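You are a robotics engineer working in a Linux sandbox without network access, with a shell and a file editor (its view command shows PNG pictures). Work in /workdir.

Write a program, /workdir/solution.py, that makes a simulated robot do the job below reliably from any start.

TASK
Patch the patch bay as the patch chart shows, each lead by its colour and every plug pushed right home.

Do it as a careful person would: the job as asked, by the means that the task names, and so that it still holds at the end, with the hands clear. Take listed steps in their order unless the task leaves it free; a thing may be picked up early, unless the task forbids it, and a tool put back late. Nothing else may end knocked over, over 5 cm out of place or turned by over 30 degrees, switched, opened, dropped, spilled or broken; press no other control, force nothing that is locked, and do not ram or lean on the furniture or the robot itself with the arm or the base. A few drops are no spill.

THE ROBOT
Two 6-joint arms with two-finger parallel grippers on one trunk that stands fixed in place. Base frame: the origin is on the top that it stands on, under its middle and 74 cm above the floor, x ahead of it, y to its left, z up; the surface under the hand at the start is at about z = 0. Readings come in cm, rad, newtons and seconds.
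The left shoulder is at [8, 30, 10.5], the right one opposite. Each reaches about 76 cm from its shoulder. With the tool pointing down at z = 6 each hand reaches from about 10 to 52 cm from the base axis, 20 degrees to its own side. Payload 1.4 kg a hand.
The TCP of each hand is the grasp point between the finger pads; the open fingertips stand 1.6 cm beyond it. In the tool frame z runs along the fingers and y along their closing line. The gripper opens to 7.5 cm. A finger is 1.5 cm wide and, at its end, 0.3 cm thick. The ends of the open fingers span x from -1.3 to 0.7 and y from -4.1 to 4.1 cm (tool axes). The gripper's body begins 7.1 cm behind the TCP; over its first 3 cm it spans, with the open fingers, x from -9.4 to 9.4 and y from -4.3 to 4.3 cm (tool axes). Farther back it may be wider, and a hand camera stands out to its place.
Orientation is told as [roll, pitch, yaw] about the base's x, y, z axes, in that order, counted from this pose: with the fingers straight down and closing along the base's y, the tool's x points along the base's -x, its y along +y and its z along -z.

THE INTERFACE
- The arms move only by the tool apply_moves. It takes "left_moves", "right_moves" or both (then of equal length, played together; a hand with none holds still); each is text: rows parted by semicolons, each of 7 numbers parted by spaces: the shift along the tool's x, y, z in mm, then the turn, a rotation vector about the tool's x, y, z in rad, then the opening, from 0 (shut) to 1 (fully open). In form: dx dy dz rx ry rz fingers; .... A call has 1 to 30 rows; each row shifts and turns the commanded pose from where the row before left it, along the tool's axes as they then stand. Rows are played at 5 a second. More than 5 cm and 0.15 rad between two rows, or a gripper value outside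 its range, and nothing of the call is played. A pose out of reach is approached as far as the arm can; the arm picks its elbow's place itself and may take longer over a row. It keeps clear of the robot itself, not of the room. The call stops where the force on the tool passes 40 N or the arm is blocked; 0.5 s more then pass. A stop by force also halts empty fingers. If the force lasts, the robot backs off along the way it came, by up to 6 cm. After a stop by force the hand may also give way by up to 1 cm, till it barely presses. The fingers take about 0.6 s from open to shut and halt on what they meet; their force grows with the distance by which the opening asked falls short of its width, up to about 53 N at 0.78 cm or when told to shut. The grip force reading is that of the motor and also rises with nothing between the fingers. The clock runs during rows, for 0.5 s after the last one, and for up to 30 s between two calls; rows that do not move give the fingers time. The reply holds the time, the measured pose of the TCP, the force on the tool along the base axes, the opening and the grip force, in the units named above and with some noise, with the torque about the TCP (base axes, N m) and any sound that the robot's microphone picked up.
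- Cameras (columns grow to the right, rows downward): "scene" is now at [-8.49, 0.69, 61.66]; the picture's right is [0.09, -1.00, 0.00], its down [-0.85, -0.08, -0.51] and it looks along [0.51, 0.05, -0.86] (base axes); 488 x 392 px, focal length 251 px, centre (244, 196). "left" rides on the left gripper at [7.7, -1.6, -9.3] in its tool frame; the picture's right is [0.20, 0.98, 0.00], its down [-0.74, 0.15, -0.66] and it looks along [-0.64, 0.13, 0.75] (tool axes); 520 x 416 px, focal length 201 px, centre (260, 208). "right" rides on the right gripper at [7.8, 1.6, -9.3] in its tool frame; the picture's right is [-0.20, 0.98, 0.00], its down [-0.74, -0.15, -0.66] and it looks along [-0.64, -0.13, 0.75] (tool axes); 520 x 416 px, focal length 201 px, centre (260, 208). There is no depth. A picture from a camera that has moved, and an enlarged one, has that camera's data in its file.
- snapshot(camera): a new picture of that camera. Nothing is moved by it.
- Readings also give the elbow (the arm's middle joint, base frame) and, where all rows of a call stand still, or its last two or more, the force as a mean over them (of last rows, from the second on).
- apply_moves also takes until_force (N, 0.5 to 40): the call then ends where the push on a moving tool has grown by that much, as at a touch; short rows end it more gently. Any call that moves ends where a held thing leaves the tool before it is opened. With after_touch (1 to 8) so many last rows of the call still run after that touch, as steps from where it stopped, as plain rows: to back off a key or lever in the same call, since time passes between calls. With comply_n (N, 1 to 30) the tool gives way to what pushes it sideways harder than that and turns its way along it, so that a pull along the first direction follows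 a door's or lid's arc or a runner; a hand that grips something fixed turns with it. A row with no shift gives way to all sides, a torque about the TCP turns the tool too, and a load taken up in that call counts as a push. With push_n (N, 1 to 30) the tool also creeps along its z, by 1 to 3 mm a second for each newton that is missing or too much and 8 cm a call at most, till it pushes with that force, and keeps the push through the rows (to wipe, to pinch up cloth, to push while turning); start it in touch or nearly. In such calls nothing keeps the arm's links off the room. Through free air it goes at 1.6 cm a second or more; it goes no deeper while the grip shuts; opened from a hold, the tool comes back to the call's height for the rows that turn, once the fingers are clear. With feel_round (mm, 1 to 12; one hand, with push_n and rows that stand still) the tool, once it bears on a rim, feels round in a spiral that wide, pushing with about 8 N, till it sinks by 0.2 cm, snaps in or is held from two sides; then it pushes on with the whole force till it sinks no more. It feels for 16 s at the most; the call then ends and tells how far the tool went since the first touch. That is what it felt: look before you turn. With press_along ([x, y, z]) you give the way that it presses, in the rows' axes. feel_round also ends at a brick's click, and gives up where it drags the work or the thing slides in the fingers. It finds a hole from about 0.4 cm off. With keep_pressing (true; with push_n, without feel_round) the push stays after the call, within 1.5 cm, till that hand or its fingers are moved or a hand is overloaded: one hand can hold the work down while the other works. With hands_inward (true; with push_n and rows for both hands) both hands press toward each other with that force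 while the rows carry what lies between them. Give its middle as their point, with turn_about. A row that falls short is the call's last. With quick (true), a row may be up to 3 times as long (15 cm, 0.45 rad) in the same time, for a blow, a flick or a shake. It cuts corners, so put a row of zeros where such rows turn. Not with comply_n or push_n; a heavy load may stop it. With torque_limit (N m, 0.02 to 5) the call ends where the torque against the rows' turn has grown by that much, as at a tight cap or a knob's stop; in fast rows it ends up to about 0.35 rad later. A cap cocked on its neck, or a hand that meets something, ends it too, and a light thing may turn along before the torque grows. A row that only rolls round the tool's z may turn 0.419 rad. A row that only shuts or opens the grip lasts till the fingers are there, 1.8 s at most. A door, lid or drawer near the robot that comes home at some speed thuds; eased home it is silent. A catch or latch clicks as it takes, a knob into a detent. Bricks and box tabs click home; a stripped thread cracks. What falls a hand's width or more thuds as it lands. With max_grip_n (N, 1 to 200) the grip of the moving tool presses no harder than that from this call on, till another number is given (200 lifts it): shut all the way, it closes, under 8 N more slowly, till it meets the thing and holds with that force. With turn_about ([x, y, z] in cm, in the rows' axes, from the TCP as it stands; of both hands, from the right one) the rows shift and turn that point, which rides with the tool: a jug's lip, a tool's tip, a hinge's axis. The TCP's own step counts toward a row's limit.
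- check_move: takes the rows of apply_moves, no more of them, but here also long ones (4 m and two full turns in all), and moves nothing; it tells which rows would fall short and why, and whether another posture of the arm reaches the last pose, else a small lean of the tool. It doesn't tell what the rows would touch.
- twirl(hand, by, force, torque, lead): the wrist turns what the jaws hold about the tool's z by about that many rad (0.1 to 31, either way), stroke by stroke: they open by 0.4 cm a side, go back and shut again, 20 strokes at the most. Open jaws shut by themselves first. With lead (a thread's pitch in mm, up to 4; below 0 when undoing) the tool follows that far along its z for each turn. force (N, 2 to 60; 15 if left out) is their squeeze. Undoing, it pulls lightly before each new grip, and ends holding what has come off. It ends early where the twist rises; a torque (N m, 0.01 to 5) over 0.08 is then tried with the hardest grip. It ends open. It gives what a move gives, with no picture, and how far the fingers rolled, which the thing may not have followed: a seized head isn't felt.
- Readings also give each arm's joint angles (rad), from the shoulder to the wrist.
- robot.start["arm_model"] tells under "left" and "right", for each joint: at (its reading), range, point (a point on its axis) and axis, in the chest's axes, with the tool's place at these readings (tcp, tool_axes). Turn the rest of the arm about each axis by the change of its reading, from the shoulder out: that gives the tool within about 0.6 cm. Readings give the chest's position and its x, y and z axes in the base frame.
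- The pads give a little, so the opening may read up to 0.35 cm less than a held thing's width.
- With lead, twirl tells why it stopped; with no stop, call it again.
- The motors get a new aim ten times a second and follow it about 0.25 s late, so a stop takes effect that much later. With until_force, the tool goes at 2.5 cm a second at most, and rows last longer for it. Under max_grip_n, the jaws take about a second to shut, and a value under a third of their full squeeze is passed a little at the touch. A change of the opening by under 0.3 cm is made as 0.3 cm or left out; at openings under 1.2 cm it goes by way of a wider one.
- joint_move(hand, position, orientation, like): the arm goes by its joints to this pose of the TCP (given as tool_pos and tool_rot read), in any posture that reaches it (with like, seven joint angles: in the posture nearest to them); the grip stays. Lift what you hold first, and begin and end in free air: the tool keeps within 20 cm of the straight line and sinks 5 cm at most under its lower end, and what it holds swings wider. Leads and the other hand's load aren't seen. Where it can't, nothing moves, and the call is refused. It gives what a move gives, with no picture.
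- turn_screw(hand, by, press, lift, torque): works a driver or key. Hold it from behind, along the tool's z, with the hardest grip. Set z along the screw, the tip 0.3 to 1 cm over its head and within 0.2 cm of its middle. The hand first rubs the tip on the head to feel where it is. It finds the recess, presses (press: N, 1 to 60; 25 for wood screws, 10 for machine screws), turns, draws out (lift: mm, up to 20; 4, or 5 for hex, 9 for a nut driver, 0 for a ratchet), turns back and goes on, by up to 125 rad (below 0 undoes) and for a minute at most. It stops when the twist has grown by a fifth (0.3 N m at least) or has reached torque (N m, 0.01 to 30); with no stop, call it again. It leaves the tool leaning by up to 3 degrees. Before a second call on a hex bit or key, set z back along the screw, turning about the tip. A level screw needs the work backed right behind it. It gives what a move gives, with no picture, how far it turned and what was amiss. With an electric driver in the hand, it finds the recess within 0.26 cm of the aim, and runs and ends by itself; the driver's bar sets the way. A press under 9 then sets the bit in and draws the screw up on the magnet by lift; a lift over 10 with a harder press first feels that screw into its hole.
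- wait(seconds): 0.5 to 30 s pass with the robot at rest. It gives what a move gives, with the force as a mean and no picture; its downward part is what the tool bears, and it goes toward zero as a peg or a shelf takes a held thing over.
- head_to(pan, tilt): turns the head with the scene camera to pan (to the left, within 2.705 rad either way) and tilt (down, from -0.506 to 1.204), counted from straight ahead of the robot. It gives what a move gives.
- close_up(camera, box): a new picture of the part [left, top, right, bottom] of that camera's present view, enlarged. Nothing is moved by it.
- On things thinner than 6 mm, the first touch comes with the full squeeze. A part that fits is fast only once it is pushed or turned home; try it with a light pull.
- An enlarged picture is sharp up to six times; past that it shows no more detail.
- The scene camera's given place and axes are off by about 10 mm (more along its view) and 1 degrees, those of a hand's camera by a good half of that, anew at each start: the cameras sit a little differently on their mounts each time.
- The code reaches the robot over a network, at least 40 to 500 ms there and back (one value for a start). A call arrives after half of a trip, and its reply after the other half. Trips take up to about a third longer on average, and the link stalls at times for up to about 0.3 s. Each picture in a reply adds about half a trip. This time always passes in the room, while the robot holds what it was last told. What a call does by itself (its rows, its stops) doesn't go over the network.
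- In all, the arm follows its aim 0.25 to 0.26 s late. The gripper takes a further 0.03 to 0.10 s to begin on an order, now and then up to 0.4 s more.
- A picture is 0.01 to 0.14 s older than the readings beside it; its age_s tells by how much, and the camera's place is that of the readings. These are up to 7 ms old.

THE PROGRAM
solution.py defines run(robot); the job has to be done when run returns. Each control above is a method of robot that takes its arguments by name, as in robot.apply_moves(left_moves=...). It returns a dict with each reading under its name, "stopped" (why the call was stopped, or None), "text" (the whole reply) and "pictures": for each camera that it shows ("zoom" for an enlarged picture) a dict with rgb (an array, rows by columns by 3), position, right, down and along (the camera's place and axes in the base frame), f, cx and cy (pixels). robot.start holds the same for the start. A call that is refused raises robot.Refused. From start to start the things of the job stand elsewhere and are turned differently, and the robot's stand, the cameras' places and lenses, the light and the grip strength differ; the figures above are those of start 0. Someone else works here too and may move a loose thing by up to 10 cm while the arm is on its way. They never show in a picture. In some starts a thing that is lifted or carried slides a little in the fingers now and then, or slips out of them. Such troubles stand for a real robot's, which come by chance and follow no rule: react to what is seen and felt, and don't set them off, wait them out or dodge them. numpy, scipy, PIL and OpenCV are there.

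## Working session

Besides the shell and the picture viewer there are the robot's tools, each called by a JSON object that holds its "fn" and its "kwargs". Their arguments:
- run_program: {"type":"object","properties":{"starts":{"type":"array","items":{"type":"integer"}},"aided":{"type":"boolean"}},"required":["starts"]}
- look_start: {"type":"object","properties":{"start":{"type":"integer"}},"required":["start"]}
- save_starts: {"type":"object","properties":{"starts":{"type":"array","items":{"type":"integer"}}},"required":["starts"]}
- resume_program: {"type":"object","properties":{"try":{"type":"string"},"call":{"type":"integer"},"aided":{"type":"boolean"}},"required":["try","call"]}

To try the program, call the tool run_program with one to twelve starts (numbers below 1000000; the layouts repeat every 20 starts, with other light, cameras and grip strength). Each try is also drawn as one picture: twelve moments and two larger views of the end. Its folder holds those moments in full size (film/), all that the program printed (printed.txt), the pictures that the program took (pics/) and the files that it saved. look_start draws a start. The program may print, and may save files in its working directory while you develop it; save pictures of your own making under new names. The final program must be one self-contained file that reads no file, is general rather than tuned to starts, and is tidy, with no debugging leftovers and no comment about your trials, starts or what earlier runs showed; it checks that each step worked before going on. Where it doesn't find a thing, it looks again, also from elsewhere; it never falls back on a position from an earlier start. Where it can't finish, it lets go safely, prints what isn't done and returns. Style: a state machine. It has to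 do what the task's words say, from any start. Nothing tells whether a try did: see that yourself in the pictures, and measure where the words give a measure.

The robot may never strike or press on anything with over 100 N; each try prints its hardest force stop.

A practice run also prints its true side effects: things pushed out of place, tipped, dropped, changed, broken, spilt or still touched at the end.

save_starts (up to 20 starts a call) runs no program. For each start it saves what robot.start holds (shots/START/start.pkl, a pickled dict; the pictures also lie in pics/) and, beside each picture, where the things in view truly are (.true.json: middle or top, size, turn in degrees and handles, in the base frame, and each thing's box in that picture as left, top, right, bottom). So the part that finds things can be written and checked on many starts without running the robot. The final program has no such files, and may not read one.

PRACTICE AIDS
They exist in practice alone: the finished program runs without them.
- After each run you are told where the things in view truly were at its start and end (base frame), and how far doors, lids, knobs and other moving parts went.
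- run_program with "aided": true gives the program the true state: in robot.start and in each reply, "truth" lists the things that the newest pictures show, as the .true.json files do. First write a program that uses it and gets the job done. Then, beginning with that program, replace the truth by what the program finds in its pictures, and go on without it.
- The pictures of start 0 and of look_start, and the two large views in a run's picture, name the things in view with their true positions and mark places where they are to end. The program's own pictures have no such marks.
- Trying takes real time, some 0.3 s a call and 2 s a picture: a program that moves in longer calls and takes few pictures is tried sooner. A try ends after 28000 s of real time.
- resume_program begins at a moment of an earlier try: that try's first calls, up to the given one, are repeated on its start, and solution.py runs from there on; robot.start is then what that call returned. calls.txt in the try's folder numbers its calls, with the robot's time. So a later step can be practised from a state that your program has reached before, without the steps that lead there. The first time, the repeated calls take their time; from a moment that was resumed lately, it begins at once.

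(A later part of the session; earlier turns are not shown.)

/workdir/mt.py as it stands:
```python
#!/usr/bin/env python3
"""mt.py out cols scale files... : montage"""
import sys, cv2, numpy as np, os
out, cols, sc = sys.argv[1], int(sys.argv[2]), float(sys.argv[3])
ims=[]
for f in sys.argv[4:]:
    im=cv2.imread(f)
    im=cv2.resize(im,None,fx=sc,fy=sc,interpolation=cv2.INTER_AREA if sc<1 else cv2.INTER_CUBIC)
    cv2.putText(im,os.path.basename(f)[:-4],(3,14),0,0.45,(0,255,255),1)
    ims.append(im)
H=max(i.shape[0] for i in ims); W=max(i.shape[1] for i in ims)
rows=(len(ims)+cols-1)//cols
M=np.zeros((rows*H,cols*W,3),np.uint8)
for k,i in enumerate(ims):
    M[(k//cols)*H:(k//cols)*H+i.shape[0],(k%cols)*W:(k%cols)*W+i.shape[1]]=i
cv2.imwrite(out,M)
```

View /workdir/v/a.png

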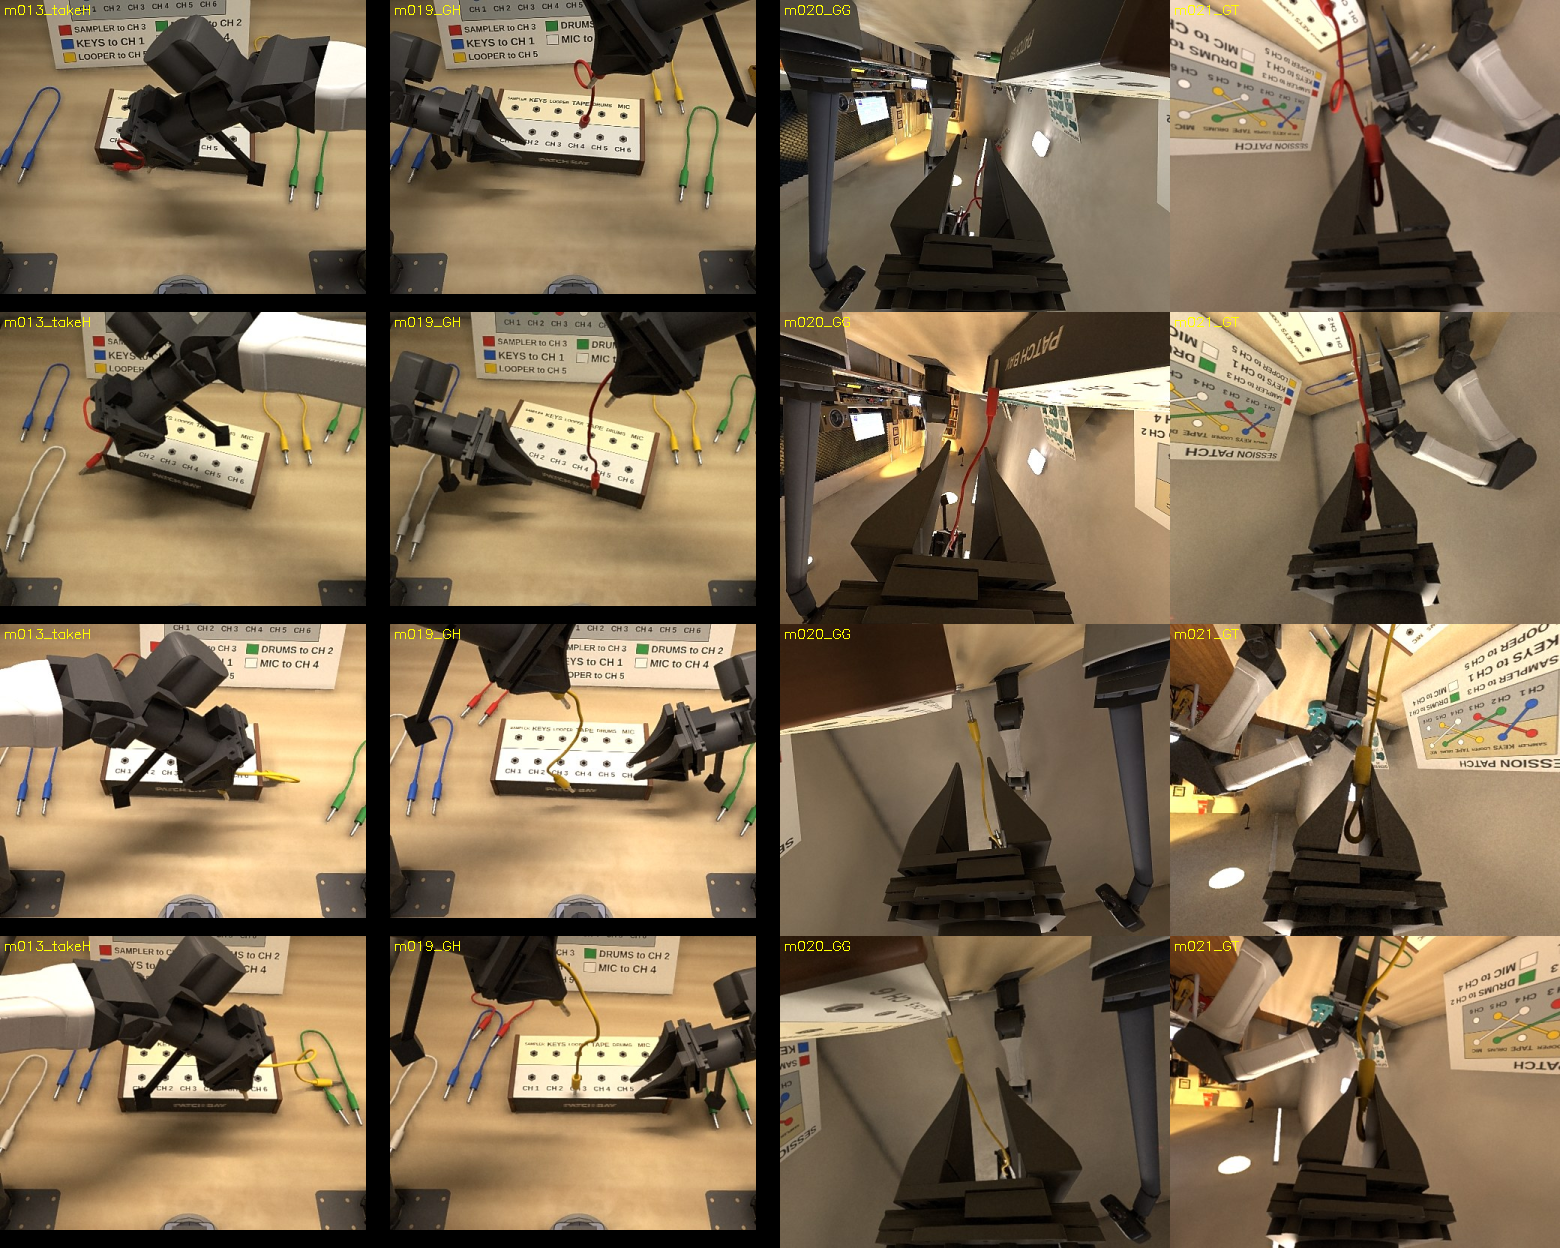

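```bash
cd /workdir && rm -f v/a.png; python3 mt.py v/a.png 4 0.75 runs/036_start55/m0{96,97,98,99}_*.jpg runs/036_start55/m1{00,01,02,03,04,05,06,07}_*.jpg; awk '/===== DRAW yellow/{f=1} f{print} /SETBACK/{if(f)exit}' runs/036_start55/log.txt | grep -v "pic \|lying\|follow" | cut -c1-170 | head -60
```

```text
===== DRAW yellow (0 0) 484.80
  mv 492.1 l [18.21 19.54  7.6 ] lag [-0.23  0.32  0.03] F [1 0 3] gap 1.26
draw [18.21 19.54  7.6 ] -88 end [19.02  6.57  0.7 ]
loose ((b (39.60 25.70 0.70) 165 0.85) (b (41.40 30.10 0.70) 158 0.82) (y (31.40 -2.10 6.50) -30 0.72) (w (24.80 1.30 6.50) -38 0.46))
===== APPROACH yellow (0 0) 492.10
grasp True -1.90 right [34.97 -4.21  7.4 ] [ 0.  0. -1.] 2.20 bias [0. 0. 0.]
  mv 505.9 r [31.77 -3.15 14.51] lag [-0.12 -0.1  -0.11] F [-3 -4 -3] gap 3.50
  mv 507.2 r [31.82 -2.08 14.31] lag [-0.06 -0.11 -0.16] F [-4 -5 -3] gap 3.50
hover (((-0.50 0.60 0.00) -30 0.84))
===== PICK yellow (0 0) 507.20
grasp True -1.90 right [34.97 -4.21  7.4 ] [ 0.  0. -1.] 2.20 bias [-0.46  0.65  0.  ]
  mv 509.4 r [34.51 -3.26 10.04] lag [ 0.19 -0.54 -0.83] F [-4 -1  1] gap 3.50
grasp True -1.90 right [35.06 -4.02  7.46] [ 0.01 -0.   -1.  ] 2.20 bias [0.07 0.16 0.  ]
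  mv 512.8 r [35.07 -3.78  7.88] lag [-0.02 -0.18 -1.45] F [2 0 9] gap 2.21
  mv 514.2 r [35.33 -3.53  7.97] lag [-0.28 -0.43 -1.54] F [1 1 9] gap 0.50
  mv 515.5 r [35.42 -3.53 10.48] lag [-0.08  0.04  0.93] F [ 0 -2 -2] gap 0.50
===== AIM yellow (0 0) 515.50
wait [ 21.66 -22.06  12.  ] [ 0.21  0.37 -0.91]
  mv 522.0 r [ 22.94 -17.93  13.15] lag [-1.31 -4.14 -1.21] F [ 4 13 -1] gap 0.51
  mv 522.0 l [26.01  0.91 15.  ] lag [ 0.48  0.06 -0.24] F [ 2 -1  2] gap 1.26
held [0.15 0.03 0.63] [30.77  0.47] tip [2.5  0.07 4.59] 0.74
search 3 8.90 6.10 [-0.82 -4.   -0.55] [ 1.72  1.68 15.44]
wait [ 19.4 -27.3  12. ] [ 0.21  0.37 -0.91]
  mv 526.3 r [ 18.56 -27.12  12.81] lag [ 0.48 -0.39 -0.99] F [ 2 12  0] gap 0.51
  mv 526.3 l [30.36 -6.67 13.38] lag [ 0.78  0.09 -0.22] F [-3  6 -3] gap 1.26
held [0.18 0.03 0.57] [30.38  0.53] tip [2.51 0.07 4.54] 0.81
===== ENTER yellow (0 2) 526.30
jack False 0.00 0.00 tip [-0.89 -0.24  2.58] root [-0.88 -0.22  5.58] skew [-1.48 -1.89  0.  ]
wait [ 18.56 -27.12  12.81] [ 0.21  0.37 -0.9 ]
  mv 530.6 r [ 18.37 -27.    12.94] lag [ 0.19 -0.12 -0.13] F [ 2 10 -3] gap 0.51
  mv 530.6 l [24.4  -4.55 15.23] lag [0.1  0.26 0.31] F [ 3 -6  3] gap 1.26
held [0.12 0.03 0.69] [30.83  0.75] tip [2.48 0.09 4.64] 0.84
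search 3 1.60 1.60 [  1.51 -10.59  -0.04] [-1.63  3.   -2.1 ]
search 13 5.80 4.90 [-1.99 -7.38  0.36] [-0.6  -1.23 19.74]
wait [ 23.04 -32.6   12.  ] [ 0.11  0.41 -0.91]
  mv 537.5 r [ 19.41 -31.45  12.61] lag [ 3.75 -1.12 -0.53] F [-3 15 -5] gap 0.51
  mv 537.5 l [18.62 -9.56 14.79] lag [0.1  0.22 0.05] F [ 1 -5  2] gap 1.26
held [0.12 0.03 0.67] [31.13  0.73] tip [2.5  0.09 4.61] 0.76
search 3 1.20 1.20 [2.29 1.11 0.96] [-1.41 -4.81 -3.66]
search 13 4.70 4.50 [-1.07 -2.84  0.23] [-0.34 -0.74 12.33]
wait [ 22.52 -34.53  12.  ] [ 0.  0. -1.]
  mv 544.2 r [ 21.06 -33.24  11.3 ] lag [ 1.39 -1.34  0.66] F [-2 13  3] gap 0.51
  mv 544.2 l [ 24.23 -11.82  14.53] lag [0.17 0.21 0.19] F [-2  1 -2] gap 1.26
held [0.12 0.03 0.7 ] [31.14  0.64] tip [2.5  0.09 4.63] 0.80
search 3 1.60 1.60 [-4.91  3.47 -0.32] [-1.21  1.94 -3.19]
search 13 3.20 2.40 [-2.1  -4.04  0.51] [ 0.96  0.73 18.68]
wait [ 23.55 -30.67  12.  ] [ 0.11  0.41 -0.91]
  mv 550.1 r [ 22.26 -32.51  11.93] lag [1.67 1.82 0.48] F [-4 10  0] gap 0.51
  mv 550.1 l [16.05 -8.09 15.47] lag [-0.17  0.44  0.29] F [ 1 -5  2] gap 1.25
held [0.19 0.03 0.57] [30.5   0.69] tip [2.52 0.08 4.54] 0.78
search 3 1.50 1.50 [  0.99 -10.75   1.34] [-4.95 -0.1  -3.95]
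search 13 4.00 3.30 [-1.49 -3.99  0.51] [-1.01  0.04 17.9 ]
SETBACK ENTER the hand's camera doesn't find the panel
```

View /workdir/v/a.png

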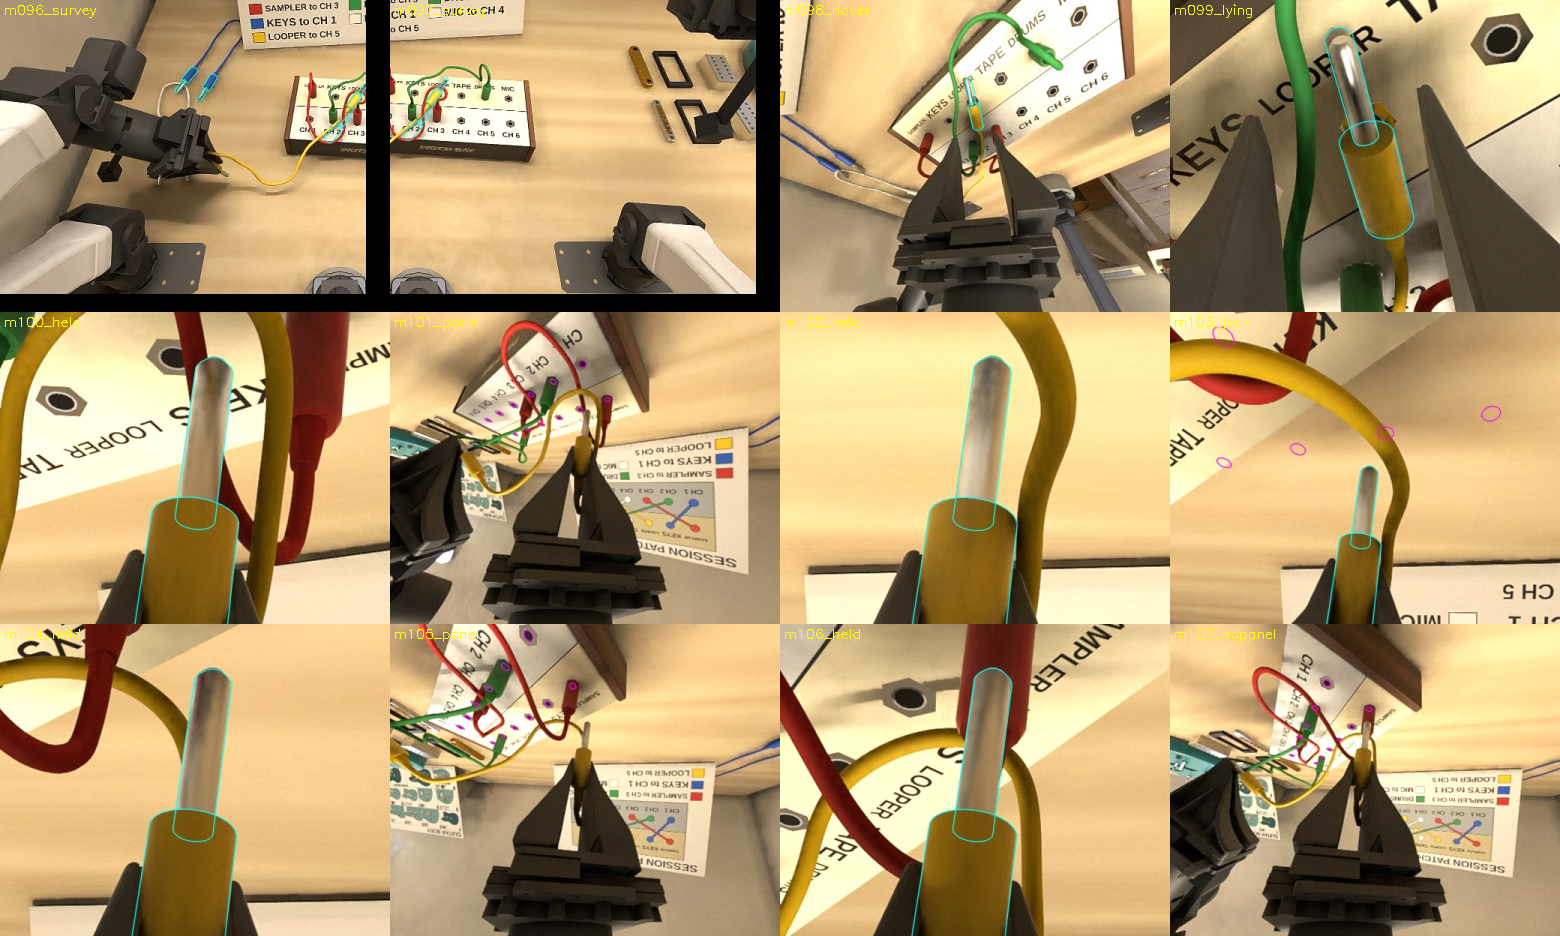

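```bash
cd /workdir; ls; wc -l src/*; cat build.sh; cat t_full.py; cat src/a_head.py
```

```text
build.sh
ed.py
ex.py
kin.py
kin2.py
lib0.py
lib1.py
log.txt
mont.py
mt.py
p1.py
pic.py
pics
runs
shots
sm.py
solution.py
src
src_033
start0
t.py
t_full.py
v
    80 src/a_head.py
    99 src/b_view.py
   241 src/c_plug.py
    98 src/d_bay.py
    96 src/e_chart.py
   229 src/f_arm.py
   435 src/g_plan.py
   334 src/h_eyes.py
   705 src/k_job.py
    33 src/x_debug.py
  2350 total
#!/bin/bash
cd /workdir
if [ "$1" = final ]; then cat src/[a-k]_*.py | grep -v '#DBG' > solution.py; else cat src/[a-y]_*.py $1 > solution.py; fi
python -m pyflakes solution.py 2>/dev/null; python -c "import solution"
_survey=Patcher.survey
def _s(self):
    if len(self.room.seated)>=10 and not self.proud: return _survey(self)
    if sum(self.setbacks.values())>=LIMIT or self.link.readings['clock']>CLOCK:
        for arm in self.arms.values(): self.park(arm)
        return State.DONE
    return _survey(self)
Patcher.survey=_s
_recover=Patcher.recover
def _r(self):
    if sum(self.setbacks.values())>=LIMIT or self.link.readings['clock']>CLOCK: return State.DONE
    return _recover(self)
Patcher.recover=_r
LIMIT,CLOCK=5,400
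print=lambda *a:None
"""Patches a patch bay as its chart shows.

One hand, the giver, picks a lying plug by its pin and stands it up. The other, the taker, takes it by
the barrel, finds the jack with its own camera and rocks the plug in under a firm push until it snaps
home. Meanwhile the giver holds the lead's second plug, so that it can't swing out of reach.
Lengths are in cm, in the robot's base frame unless a name says otherwise.
"""
import copy
import enum
import functools
import itertools
from collections import Counter, namedtuple

import cv2
import numpy as np
from scipy.optimize import least_squares
from scipy.spatial.transform import Rotation

UP = np.array([0.0, 0.0, 1.0])

# A plug: a pin, then a barrel. It is told by the barrel's middle and the direction of the pin.
PIN_LENGTH, PIN_RADIUS = 3.0, 0.32
BARREL_HALF, BARREL_RADIUS = 1.6, 0.7
TIP = BARREL_HALF + PIN_LENGTH
# Their profiles, as (place along the axis, radius).
BARREL = [(-BARREL_HALF, 0.54), (0.18 - BARREL_HALF, BARREL_RADIUS), (BARREL_HALF - 0.02, BARREL_RADIUS)]
PIN = [(BARREL_HALF, PIN_RADIUS), (TIP - 0.14, PIN_RADIUS), (TIP, 0.2)]
Plug = namedtuple('Plug', 'centre axis score')

# The bay, in its own axes: x to the back, y to the left, z up, from the middle of the panel.
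PANEL_Z = 5.8
BAY_HALF = np.array([6.7, 13.8])
JACKS = np.array([[[x, 10.0 - 4.0 * column, 0.0] for column in range(6)] for x in (2.5, -2.5)])
Pose = namedtuple('Pose', 'p R')


def unit(v):
    v = np.asarray(v, float)
    return v / np.linalg.norm(v, axis=-1, keepdims=True)


def turn(rotvec):
    return Rotation.from_rotvec(rotvec).as_matrix()


def rotvec(matrix):
    return Rotation.from_matrix(matrix).as_rotvec()


def turn_onto(a, b):
    """The smallest rotation that takes the unit vector a to b."""
    w = np.cross(a, b)
    return turn(w * np.arctan2(np.linalg.norm(w), a @ b) / max(np.linalg.norm(w), 1e-9))


def heading(degrees):
    a = np.radians(degrees)
    return np.stack([np.cos(a), np.sin(a), 0 * a], -1)


def bearing(v):
    return float(np.degrees(np.arctan2(v[1], v[0])))


def about_z(degrees):
    return turn(np.radians(degrees) * UP)


def flat_distance(a, b):
    return float(np.hypot(a[0] - b[0], a[1] - b[1]))


def rear(plug):
    return plug.centre - BARREL_HALF * plug.axis


def ramp(x, low, high):
    return np.clip((x - low) / (high - low), 0, 1)
```

```bash
cd /workdir; cat src/g_plan.py
```

```text
# ---------------------------------------------------------------- planning

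PIN_GAP, BARREL_GAP, TIGHT_GAP, LOOKING_GAP, WIDE_GAP, LETTING_GAP = 2.2, 2.8, 2.0, 3.5, 6.0, 2.5
PIN_GRIP = TIP - 0.45                  # where along a plug the TCP stands to take its pin
HOLD = np.array([0.2, 0.0, 0.7])       # the barrel's middle in the hand that plugs it in
HOLD_ANGLE = 30                        # between that hand's fingers and the plug, in degrees
CABLE = 32.0                           # how far a plug has to go to draw all of its lead along
HELD = Plug(HOLD, np.array([np.sin(np.radians(HOLD_ANGLE)), 0, np.cos(np.radians(HOLD_ANGLE))]), 1.0)
BOARD_HALF = 19.5                      # half the width of the chart's board
TETHER = 21.0                          # how far a plug can be taken from its lead's other one
TAUT = 27.0                            # how far it can be before the lead is strained
SPAN = 13.0                            # how far a loose plug trails behind: the cable is bent like a hairpin
WHIMS = 5000                           # the most choices that one decision has
# Balls that the robot keeps its hands out of: the arms' feet and the mast.
TRUNK = np.array([(2.9, y, 3.7, 9.8) for y in (30, -30)] + [(0, 0, z, 4.5) for z in range(4, 45, 4)])
Grasp = namedtuple('Grasp', 'cost side pose gap')
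Meeting = namedtuple('Meeting', 'give yaw')


@functools.lru_cache(maxsize=None)
def finger_balls(gap):
    """Balls (x, y, z, radius) that fill the two fingers, in the tool's axes."""
    balls = []
    for depth in (0.2, 1.0, 2.0, 3.2, 4.5, 6.0, 7.5):
        radius = min(0.15 + 0.12 * depth, 1.0)
        for x in np.linspace(radius - 0.5 - 0.87 * depth, 0.7 - radius, 2 + int(0.6 * depth)):
            balls += [(x, y * (gap / 2 + radius), FINGER_END - depth, radius) for y in (-1, 1)]
    return np.array(balls)


@functools.lru_cache(maxsize=None)
def body_balls(side):
    """The same for the gripper's rail, its motor and its camera."""
    rail = [(x, y, -8.4, 1.3) for x in (-8.1, -5, -2, 1) for y in (-4.3, -1.5, 1.5, 4.3)]
    return np.array(rail + [(-4.4, 0, -12.5, 4.0), (5, -side, -11.5, 1.2), (8.6, -1.7 * side, -10.3, 2.4)])


def plug_balls(plug):
    places = [(TIP - 0.3, PIN_RADIUS), (3.0, PIN_RADIUS), (2.0, PIN_RADIUS)]
    places += [(along, BARREL_RADIUS) for along in (1.0, 0.0, -1.0)]
    return np.array([(*(plug.centre + along * plug.axis), radius) for along, radius in places])


def moved_balls(balls, pose):
    return np.column_stack([pose.p + balls[:, :3] @ pose.R.T, balls[:, 3]])


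def lowest(balls):
    return (balls[:, 2] - balls[:, 3]).min()


def apart(balls, others):
    return (np.linalg.norm(balls[:, None, :3] - others[:, :3], axis=-1) - balls[:, 3:] - others[:, 3]).min()


def rod(a, b):
    return np.column_stack([np.linspace(a, b, 10), np.full(10, 4.0)])


class Figure:
    """Balls that fill an arm whose tool is at a pose."""

    def __init__(self, side, pose, gap, held=None):
        joints = links(side, joints_for(side, pose))[0]
        ends, shoulder = finger_balls(round(gap, 1)), SHOULDER * [1, side, 1]
        self.ends = moved_balls(ends if held is None else np.vstack([ends, plug_balls(held)]), pose)
        self.body = np.vstack([moved_balls(body_balls(side), pose), np.column_stack([joints, (6.0, 4.8, 3.5, 3.0)])])
        self.upper_arm = rod(shoulder + SHOULDER_OFFSET * unit((joints[1] - shoulder) * [1, 1, 0]), joints[0])
        self.whole = np.vstack([self.ends, self.body, self.upper_arm, rod(*joints[:2])])
        # The robot guards its own limbs against a coarser shape of the hand.
        self.guard = moved_balls(np.array([(7.8, -2.1 * side, -11.2, 2.3), (-3.0, 0, -5.3, 7.4)]), pose)

    def apart(self, other):
        return apart(self.whole, other.whole) - 2.0


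class Room:
    """What the hands have to keep clear of."""

    def __init__(self, arms):
        self.arms = arms
        self.bay = self.board = Pose(np.array([200.0, 0, 0]), np.eye(3))
        self.edges = []        # of the table, where the walls are
        self.seated = {}       # colour by jack, as (row, column)
        self.loose = []        # (colour, plug)
        self.whims = np.zeros(WHIMS)

    def vary(self, setbacks):
        """Draws small costs for the choices to come, so that what has failed isn't repeated exactly."""
        self.whims = np.random.default_rng(int(2 * setbacks)).normal(0, min(0.15 * setbacks, 0.45), WHIMS)

    def mouth(self, jack):
        return self.bay.p + self.bay.R @ JACKS[jack]

    def from_bay(self, points):
        beyond = np.abs((points - self.bay.p) @ self.bay.R)[..., :2] - BAY_HALF
        beyond = np.concatenate([beyond, points[..., 2:] - PANEL_Z - 0.1], axis=-1)
        return np.linalg.norm(np.maximum(beyond, 0), axis=-1) + np.minimum(beyond.max(axis=-1), 0)

    def catch(self, plug):
        """Where a lead that runs straight back from this plug meets the bay, and how far it is under it."""
        line = plug.centre * [1, 1, 0] - np.arange(2, 17.5, 0.5)[:, None] * heading(bearing(plug.axis))
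        distances = self.from_bay(line + UP)
        return line[np.argmax(distances <= max(distances.min(), 0))], 0.5 * np.sum(distances < 0.5)

    def space(self, balls):
        """The least distance of these balls from the bay, its plugs, the chart's board and the walls."""
        points = balls[:, :3]
        distances = [self.from_bay(points)] + [np.sign(a) * (a + b * points[:, 0] - points[:, 1]) for a, b in self.edges]
        behind, along, _ = ((points - self.board.p) @ self.board.R).T
        distances.append(np.maximum(-behind, np.abs(along) - BOARD_HALF))
        for jack in self.seated:
            away = points - self.mouth(jack)
            away[:, 2] -= np.clip(away[:, 2], 0, 3.2)
            distances.append(np.linalg.norm(away, axis=1) - BARREL_RADIUS)
        return (np.min(distances, axis=0) - balls[:, 3]).min()

    def clearance(self, side, pose, gap, held=None, floor=-9.0, alone=False):
        """How near the arm comes to anything; fingers and a held plug may go down to `floor`.

        `alone` leaves out the other arm, which will be elsewhere by then.
        """
        arm = Figure(side, pose, gap, held)
        return min(apart(arm.guard, np.vstack([arm.upper_arm, TRUNK])), self.space(arm.ends), lowest(arm.ends) - floor,
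                   self.space(arm.body) - 0.4, lowest(arm.body) - 2.0,
                   np.inf if alone else arm.apart(self.figure(-side)))

    def figure(self, side):
        arm = self.arms[side]
        return Figure(side, arm.pose, arm.gap, arm.load)

    def awkwardness(self, spots, others):
        """A cost for plugs to lie at these spots: near the bay, a shoulder or other plugs, or far out."""
        costs = np.maximum(7 - self.from_bay(spots), 0) + 0.2 * np.maximum(np.abs(spots[:, 1]) - 18, 0)
        costs += np.maximum(21 - np.hypot(spots[:, 0] - SHOULDER[0], np.abs(spots[:, 1]) - SHOULDER[1]), 0)
        for other in others:
            costs += np.maximum(6 - np.linalg.norm(spots - other.centre - other.axis, axis=1), 0)
        return costs

    def others(self, plug):
        """The loose plugs but that one."""
        return [other for _, other in self.loose if np.linalg.norm(other.centre - plug.centre) > 1.2]

    def crowding(self, pose, gap, others):
        """How near the fingers come to other plugs."""
        return min((apart(moved_balls(finger_balls(round(gap, 1)), pose), plug_balls(other)) for other in others), default=np.inf)


def sweep(side, a, b):
    """Poses along the line from a to b that turn the tool the way its joints can go."""
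    qa, qb = joints_for(side, a), joints_for(side, b)
    count = int(np.ceil(max(np.abs(qb - qa).max() / 0.11, np.linalg.norm(b.p - a.p) / 3.0,
                            np.linalg.norm(rotvec(a.R.T @ b.R)) / 0.11, 1)))
    poses = []
    for share in np.arange(1, count) / count:
        arc = links(side, qa + share * (qb - qa))[1]
        line = eased(side, Pose(a.p + share * (b.p - a.p), arc.R))
        poses.append(line if leeway(joints_for(side, line)) > 0 else arc)
    return poses + [b]


def routes(room, arm, start, goal, alone=False):
    """Ways to a pose that go up, across and down: the clear ones from the lowest up, then the nearly clear ones."""
    def clearance(pose):
        return room.clearance(side, pose, max(arm.gap, arm.opening * STROKE), arm.load, 1.0, alone)

    side = arm.side
    wanted, tight = min(1.5, clearance(start) - 0.2, clearance(goal) - 0.2), []
    for level in (0, 7, 9, 11, 13, 15.5, 18, 21, 25):
        if 0 < level < min(start.p[2], goal.p[2]):
            continue
        up, down = (eased(side, shifted(pose, UP * (level - pose.p[2]))) if level > pose.p[2] else pose
                    for pose in (start, goal))
        across = sweep(side, up, down)
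        poses = sweep(side, start, up) * (up is not start) + across + sweep(side, down, goal) * (down is not goal)
        least = min(clearance(pose) for pose in poses)
        if least >= wanted and clearance(across[len(across) // 2]) >= min(1.5, wanted + 1):
            yield poses
        else:
            tight.append((0.02 * level - least, poses))
    yield from (poses for _, poses in sorted(tight, key=lambda way: way[0]))


def in_step(ways):
    """Ways for both hands, one of them held back so that they stay apart and don't strain the lead between them."""
    ways = {arm: [arm.pose, *poses] for arm, poses in ways.items()}
    figures = [[Figure(arm.side, pose, 1.3, arm.load) for pose in poses] for arm, poses in ways.items()]
    rears = [[rear(placed(arm.load, pose)) for pose in poses] for arm, poses in ways.items()]
    counts = np.array([len(poses) for poses in ways.values()])

    def beats(delay):
        delays = np.maximum([delay, -delay], 0)
        return np.clip(np.arange(1, (counts + delays).max())[:, None] - delays, 0, counts - 1)

    def merit(delay):
        return min(min(figures[0][i].apart(figures[1][j]), TAUT - np.linalg.norm(rears[0][i] - rears[1][j]), 3)
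                   for i, j in beats(delay)) - 0.02 * abs(delay)

    best = beats(max(range(1 - counts[0], counts[1]), key=merit))
    return {arm: [poses[k] for k in order] for (arm, poses), order in zip(ways.items(), best.T)}


def parked(side):
    """Where an arm is out of the scene camera's way. Its elbow then stands out behind, so it mustn't swing."""
    return Pose(np.array([26.0, 30.0 * side, 32.0]), tool_axes(0, 65))


def ready(side):
    """Where an arm goes into and out of its parked pose."""
    return Pose(np.array([29.0, 28.0 * side, 20.0]), tool_axes(0, 20))


def across_plug(plug, along, ahead, pitch, roll):
    """The tool's pose with the fingertips just past a lying plug's axis, `along` cm from the barrel's middle.

    The camera is on the pin's side if `ahead` is 1, and on the cable's side if it is -1.
    """
    x = ahead * plug.axis
    z = unit(x * x[2] - UP)
    axes = turn(np.radians(roll) * x) @ np.column_stack([x, np.cross(z, x), z]) @ turn([0, -np.radians(pitch), 0])
    pose = Pose(plug.centre + along * plug.axis - 0.9 * axes[:, 2], axes)
    floor = PANEL_Z * (plug.centre[2] > PANEL_Z)
    return shifted(pose, UP * max(floor - 0.1 - lowest(moved_balls(finger_balls(0.6), pose)), 0))


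def best_grasp(room, plug, sides, by_pin, least=0.2):
    """The best way to take a lying plug by its pin, or else by its barrel; None if there is none."""
    if by_pin:
        ways = itertools.product([PIN_GAP], [PIN_GRIP], [1], (0, 6, -6, -12), (0, 10, -10, 20, -20))
    else:
        ways = itertools.product((BARREL_GAP, TIGHT_GAP), [0.3], (1, -1), range(-30, 31, 15), (0, 17, -17))
    others, found = room.others(plug), []
    for whim, (gap, *way) in zip(room.whims, ways):
        pose = across_plug(plug, *way)
        above = shifted(pose, -2.5 * pose.R[:, 2])
        for side in sides:
            free = min(leeway(joints_for(side, pose)), leeway(joints_for(side, above)))
            if free < 0.04:
                continue
            # The fingertips touch the panel to take a plug from it, and may graze the wall to get in behind a barrel.
            low = shifted(pose, UP * 1.2 * (plug.centre[2] > PANEL_Z))
            clear = min(room.clearance(side, low, gap), room.clearance(side, above, gap) + 0.4, room.crowding(pose, gap, others) + 0.5)
            if not by_pin and room.from_bay(pose.p) < 3:
                clear += 0.8
            if clear > least:
                cost = (0.03 * (abs(way[2]) + abs(way[3])) + 0.4 * (gap == TIGHT_GAP) - 4 * min(free, 0.25)
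                        - 1.5 * min(clear, 1.6) + 0.02 * flat_distance(pose.p, SHOULDER * [1, side, 1]) + 0.5 * whim)
                found.append(Grasp(cost, side, pose, gap))
    return min(found, key=lambda grasp: grasp.cost, default=None)


def way_out(room, side, start, held, catch):
    """Poses that draw all of a lead out from where it is caught under the bay.

    The pull is steep: that takes the bay's weight off the cable, where a flat one would drag the bay along.
    """
    plug, best = placed(held, start), (-np.inf, [start])
    for whim, (swing, rise) in zip(room.whims, itertools.product(range(-75, 76, 15), (0.8, 1.2, 1.8, 2.6))):
        way = heading(bearing(plug.axis) + swing)
        outward = room.from_bay(catch + 5 * way + UP) - room.from_bay(catch + UP)
        path, end = [start], catch + (CABLE + 4) * unit(way + rise * UP)
        for pose in steps(start, shifted(start, end - plug.centre), 1.8, 1):
            pose = eased(side, Pose(pose.p, about_z(np.clip(swing, -5 * len(path), 5 * len(path))) @ start.R))
            if (leeway(joints_for(side, pose)) < 0.04 or pose.p[0] < 8
                    or room.clearance(side, pose, 1.3, held) < min(0.4 * len(path), 1.5)):
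                break
            path.append(pose)
        merit = np.linalg.norm(path[-1].p - catch) - 0.02 * abs(swing) - abs(rise - 1.5) + 0.8 * outward + 3 * whim
        best = max(best, (merit, path), key=lambda item: item[0])
    return best[1]


def resting_pose(room, side, pose, held, pickers, anchor, reach):
    """Where a hand can lay its plug down so that one of the pickers can take its pin; None if nowhere."""
    now = placed(held, pose)
    others = room.others(now)
    spots = np.mgrid[16:42:2.0, -36:37:2.0, 0.7:1].reshape(3, -1).T
    costs = 0.1 * np.linalg.norm(spots - now.centre, axis=1) + room.awkwardness(spots, others) + room.whims[:len(spots)]
    costs += 0.8 * np.maximum(np.linalg.norm((spots - anchor)[:, :2], axis=1) - reach, 0)
    turns = sorted(range(-170, 180, 20), key=abs)
    ways = sorted((cost + 0.008 * abs(a), k, a) for k, cost in enumerate(costs) if cost < costs.min() + 6 for a in turns)
    slope = np.degrees(np.arctan2(held.axis[2], abs(held.axis[0]))) * np.sign(held.axis[0])
    for _, k, angle in ways[:3000]:
        lying = Plug(spots[k], heading(bearing(now.axis) + angle), 1.0)
        pick = across_plug(lying, PIN_GRIP, 1, 0, 0)
        if not any(leeway(joints_for(s, pick)) > 0.2 and room.clearance(s, pick, PIN_GAP, alone=True) > 3 for s in pickers):
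            continue
        for pitch in sorted(range(-30, 31, 10), key=lambda a: abs(a + slope))[:3]:
            axes = tool_axes(bearing(-np.sign(held.axis[0]) * lying.axis), pitch)
            lay = Pose(lying.centre - axes @ held.centre, axes)
            lay = shifted(lay, UP * (0.25 - lowest(moved_balls(np.vstack([finger_balls(1.3), plug_balls(held)]), lay))))
            if (min(leeway(joints_for(side, shifted(lay, UP * z))) for z in (0, 2.5)) > 0.06
                    and room.clearance(side, lay, BARREL_GAP, held) > 1 and room.crowding(lay, BARREL_GAP, others) > 0.5):
                return lay
    return None


def barrel_hold(plug, yaw, angle=HOLD_ANGLE):
    """The pose in which a hand that comes along a bearing holds an upright plug for plugging it in."""
    level = unit(heading(yaw) - plug.axis * (heading(yaw) @ plug.axis))
    cos, sin = np.cos(np.radians(angle)), np.sin(np.radians(angle))
    x, z = sin * plug.axis - cos * level, cos * plug.axis + sin * level
    axes = np.column_stack([x, np.cross(z, x), z])
    return Pose(plug.centre - axes @ HOLD, axes)


def stand_off(hold, distance):
    """A pose from which the open fingers come sideways onto an upright barrel."""
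    return shifted(hold, distance * hold.R @ unit([0.77, 0, -0.64]))


def backed_off(pose):
    return shifted(pose, pose.R @ [1.0, 0, -7.0])


def meeting(room, side, held, tether):
    """Where a hand that holds a pin offers the plug, and along which bearing the other hand comes.

    A free lead is offered on the giver's side, which leaves the taker a way to drag it. With one that
    is tethered, the cable should neither be slack enough to loop round the plug nor lean toward the taker.
    """
    lean = np.degrees(np.arctan2(held.axis[2], held.axis[0]))
    places = itertools.product(range(14, 31, 2), range(-15, 16, 3), (12, 13.5, 15, 17, 19), (0, -12, 12), (85, 70, 55))
    ways = []
    for whim, (x, y, z, swing, across) in zip(room.whims, places):
        place, yaw = np.array([x, y, z], float), swing + across * side
        cost = 0.3 * z + 0.06 * abs(x - 21) + 0.04 * abs(swing) + 0.015 * (85 - across) + whim
        if tether is None:
            cost += 0.06 * abs(y - 9 * side) + 0.2 * max(9 - room.from_bay(place * [1, 1, 0]), 0)
        else:
            distance = flat_distance(place, tether)
            cost += 0.5 * max(distance - TETHER + 3, 0) + 0.1 * max(TETHER - 6 - distance, 0) + 0.02 * abs(y)
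            cost += 0.03 * max(abs(yaw - bearing(tether - place)) - 65, 0)
        ways.append((cost, place, swing, yaw))
    for _, place, swing, yaw in sorted(ways, key=lambda way: way[0]):
        give = Pose(place, tool_axes(swing - 90 * side, 75 - lean))
        hold = barrel_hold(placed(held, give), yaw)
        poses = [(side, give), (side, backed_off(give)), (-side, hold), (-side, stand_off(hold, 5))]
        if all(leeway(joints_for(s, pose)) > 0.15 and room.clearance(s, pose, LOOKING_GAP, alone=True) > 1.8 for s, pose in poses):
            return Meeting(give, yaw)
    raise Setback('there is no room to hand the plug over')


def trailed(end, places):
    """Where a lead's loose plug comes to lie when its other one is taken to each of these places."""
    away = (end - places) * [1, 1, 0]
    return end - away * np.maximum(1 - SPAN / np.maximum(np.linalg.norm(away, axis=-1, keepdims=True), 1), 0)


def hoisting_stops(arm):
    """Poses that lift a lead by one plug till it hangs free, and let it down in front of the bay."""
    x, y, _ = arm.pose.p
    stops = [(np.clip(x, 26, 32), np.clip(y, -12, 12), 33, 20), (18, -10 * arm.side, 33, 60), (18, -10 * arm.side, 20, 60)]
    return [eased(arm.side, Pose(np.array(place, float), tool_axes(-yaw * arm.side, 55))) for *place, yaw in stops]


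def drawing_pose(room, arm, end, others, pull):
    """Where a hand drags its plug, low, for the lead's other one to trail flat and free toward the other hand.

    That one is now about at `end`, and is to be dragged some `pull` cm.
    """
    side, spots = arm.side, np.mgrid[12:33:1.5, -27:28:1.5, 7.1:8].reshape(3, -1).T
    ends, distances = trailed(end, spots), np.linalg.norm((spots - end)[:, :2], axis=1)
    cable = np.linspace(ends, spots * [1, 1, 0], 9)
    costs = (0.4 * np.maximum(SPAN + pull - distances, 0) + 0.05 * distances + 0.7 * room.awkwardness(ends, others)
             + 0.5 * np.maximum(3.5 - room.from_bay(cable).min(axis=0), 0)
             + 0.4 * np.maximum(0.8 * SPAN - side * (spots - ends)[:, 1], 0) + room.whims[:len(spots)])
    best = (np.inf, None)
    for k in np.argsort(costs):
        if costs[k] > best[0]:
            break
        away = bearing(ends[k] - spots[k])
        picks = [across_plug(Plug(ends[k], heading(away + swing), 1.0), PIN_GRIP, 1, 0, 0) for swing in (0, -25, 25)]
        costs[k] += sum(leeway(joints_for(-side, pick)) < 0.05 or room.clearance(-side, pick, PIN_GAP, alone=True) < 0 for pick in picks)
        pickers = [Figure(-side, pick, PIN_GAP) for pick in picks]
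        # The less the hand is turned toward the loose end, the less the lead is twisted once it is patched.
        for yaw, pitch in itertools.product(range(15, 91, 15), (HOLD_ANGLE, HOLD_ANGLE + 15)):
            axes = tool_axes(-side * yaw, pitch)
            pose = Pose(spots[k] - axes @ HOLD, axes)
            if leeway(joints_for(side, pose)) > 0.1 and room.clearance(side, pose, 1.3, arm.load) > 1.8:
                figure = Figure(side, pose, 1.3, arm.load)
                cost = costs[k] + 0.01 * yaw + 0.5 * max(4 - min(figure.apart(picker) for picker in pickers), 0)
                best = min(best, (cost, pose), key=lambda item: item[0])
    if best[1] is None:
        raise Setback('there is no room to stretch the lead')
    return best[1]


def waiting_pose(room, arm, poses):
    """Where a hand waits with a lead's second pin while the other takes the first plug to these poses."""
    other = room.arms[-arm.side]
    figures = [Figure(other.side, pose, LETTING_GAP, other.load) for pose in poses]
    rears = np.array([rear(placed(other.load, pose)) for pose in poses])
    ways = [(0.0, arm.pose)]
    for angle, distance, z, pitch in itertools.product(range(75, 181, 15), range(14, 31, 2), (12, 15, 18), (0, 25, 50)):
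        place = rears[-1] * [1, 1, 0] + distance * heading(arm.side * angle) + z * UP
        ways.append((0.015 * abs(angle - 120) + 0.01 * abs(pitch - 25) + 0.1 * abs(z - 13),
                     Pose(place, tool_axes(arm.side * (angle - 180), pitch))))
    spans = [np.linalg.norm(rear(placed(arm.load, pose)) - rears, axis=1).max() for _, pose in ways]
    for k in np.argsort([cost + 0.25 * abs(span - TETHER + 2) for (cost, _), span in zip(ways, spans)]):
        pose = ways[k][1]
        if (spans[k] < TETHER + 2 and leeway(joints_for(arm.side, pose)) > 0.1
                and room.clearance(arm.side, pose, PIN_GAP, arm.load, 6.0, alone=True) > 2
                and all(figure.apart(Figure(arm.side, pose, PIN_GAP, arm.load)) > 3 for figure in figures)):
            return pose
    raise Setback('there is no room for both hands')


def over_jack(panel, jack, held, yaw, height):
    """The tool's pose that has the held plug square to the panel, its tip at a height over a jack."""
    level = unit(UP - held.axis * held.axis[2])
    across = heading(yaw) @ panel.R.T
    axes = (np.column_stack([-panel.R[:, 2], across, np.cross(across, panel.R[:, 2])])
            @ np.array([held.axis, level, np.cross(held.axis, level)]))
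    return Pose(panel.p + panel.R @ (JACKS[jack] + height * UP) - axes @ (held.centre + TIP * held.axis), axes)


def plugging_way(room, arm, jack, held=HELD):
    """How well a hand reaches and sees a jack, and the bearing, counted on the bay, along which it does."""
    mouth = room.mouth(jack)
    empty = np.array([room.mouth(other) for other in np.ndindex(2, 6) if other not in room.seated])

    def merit(yaw):
        home, over, high = (over_jack(room.bay, jack, held, yaw, height) for height in (-PIN_LENGTH, 0.7, 4.0))
        free = min(leeway(joints_for(arm.side, pose)) for pose in (home, high))
        view = arm.lens.placed(over)
        sight = np.linspace(mouth, view.eye, 12)[2:8]
        unhidden = min((flat_distance(point, room.mouth(other)) for point in sight for other in room.seated), default=2.0)
        return (10 * min(free, 0.35) - 10 * (free < 0.04) + 2 * min(room.clearance(arm.side, home, LETTING_GAP, alone=True), 1.2)
                + 0.25 * min(view.shows(empty, 20).sum(), 7) + 1.5 * min(unhidden, 1.6) - 0.01 * abs(yaw + 15 * arm.side)
                + 0.7 * room.whims[yaw])

    return max((merit(yaw), yaw) for yaw in range(-55, 56, 5))
```

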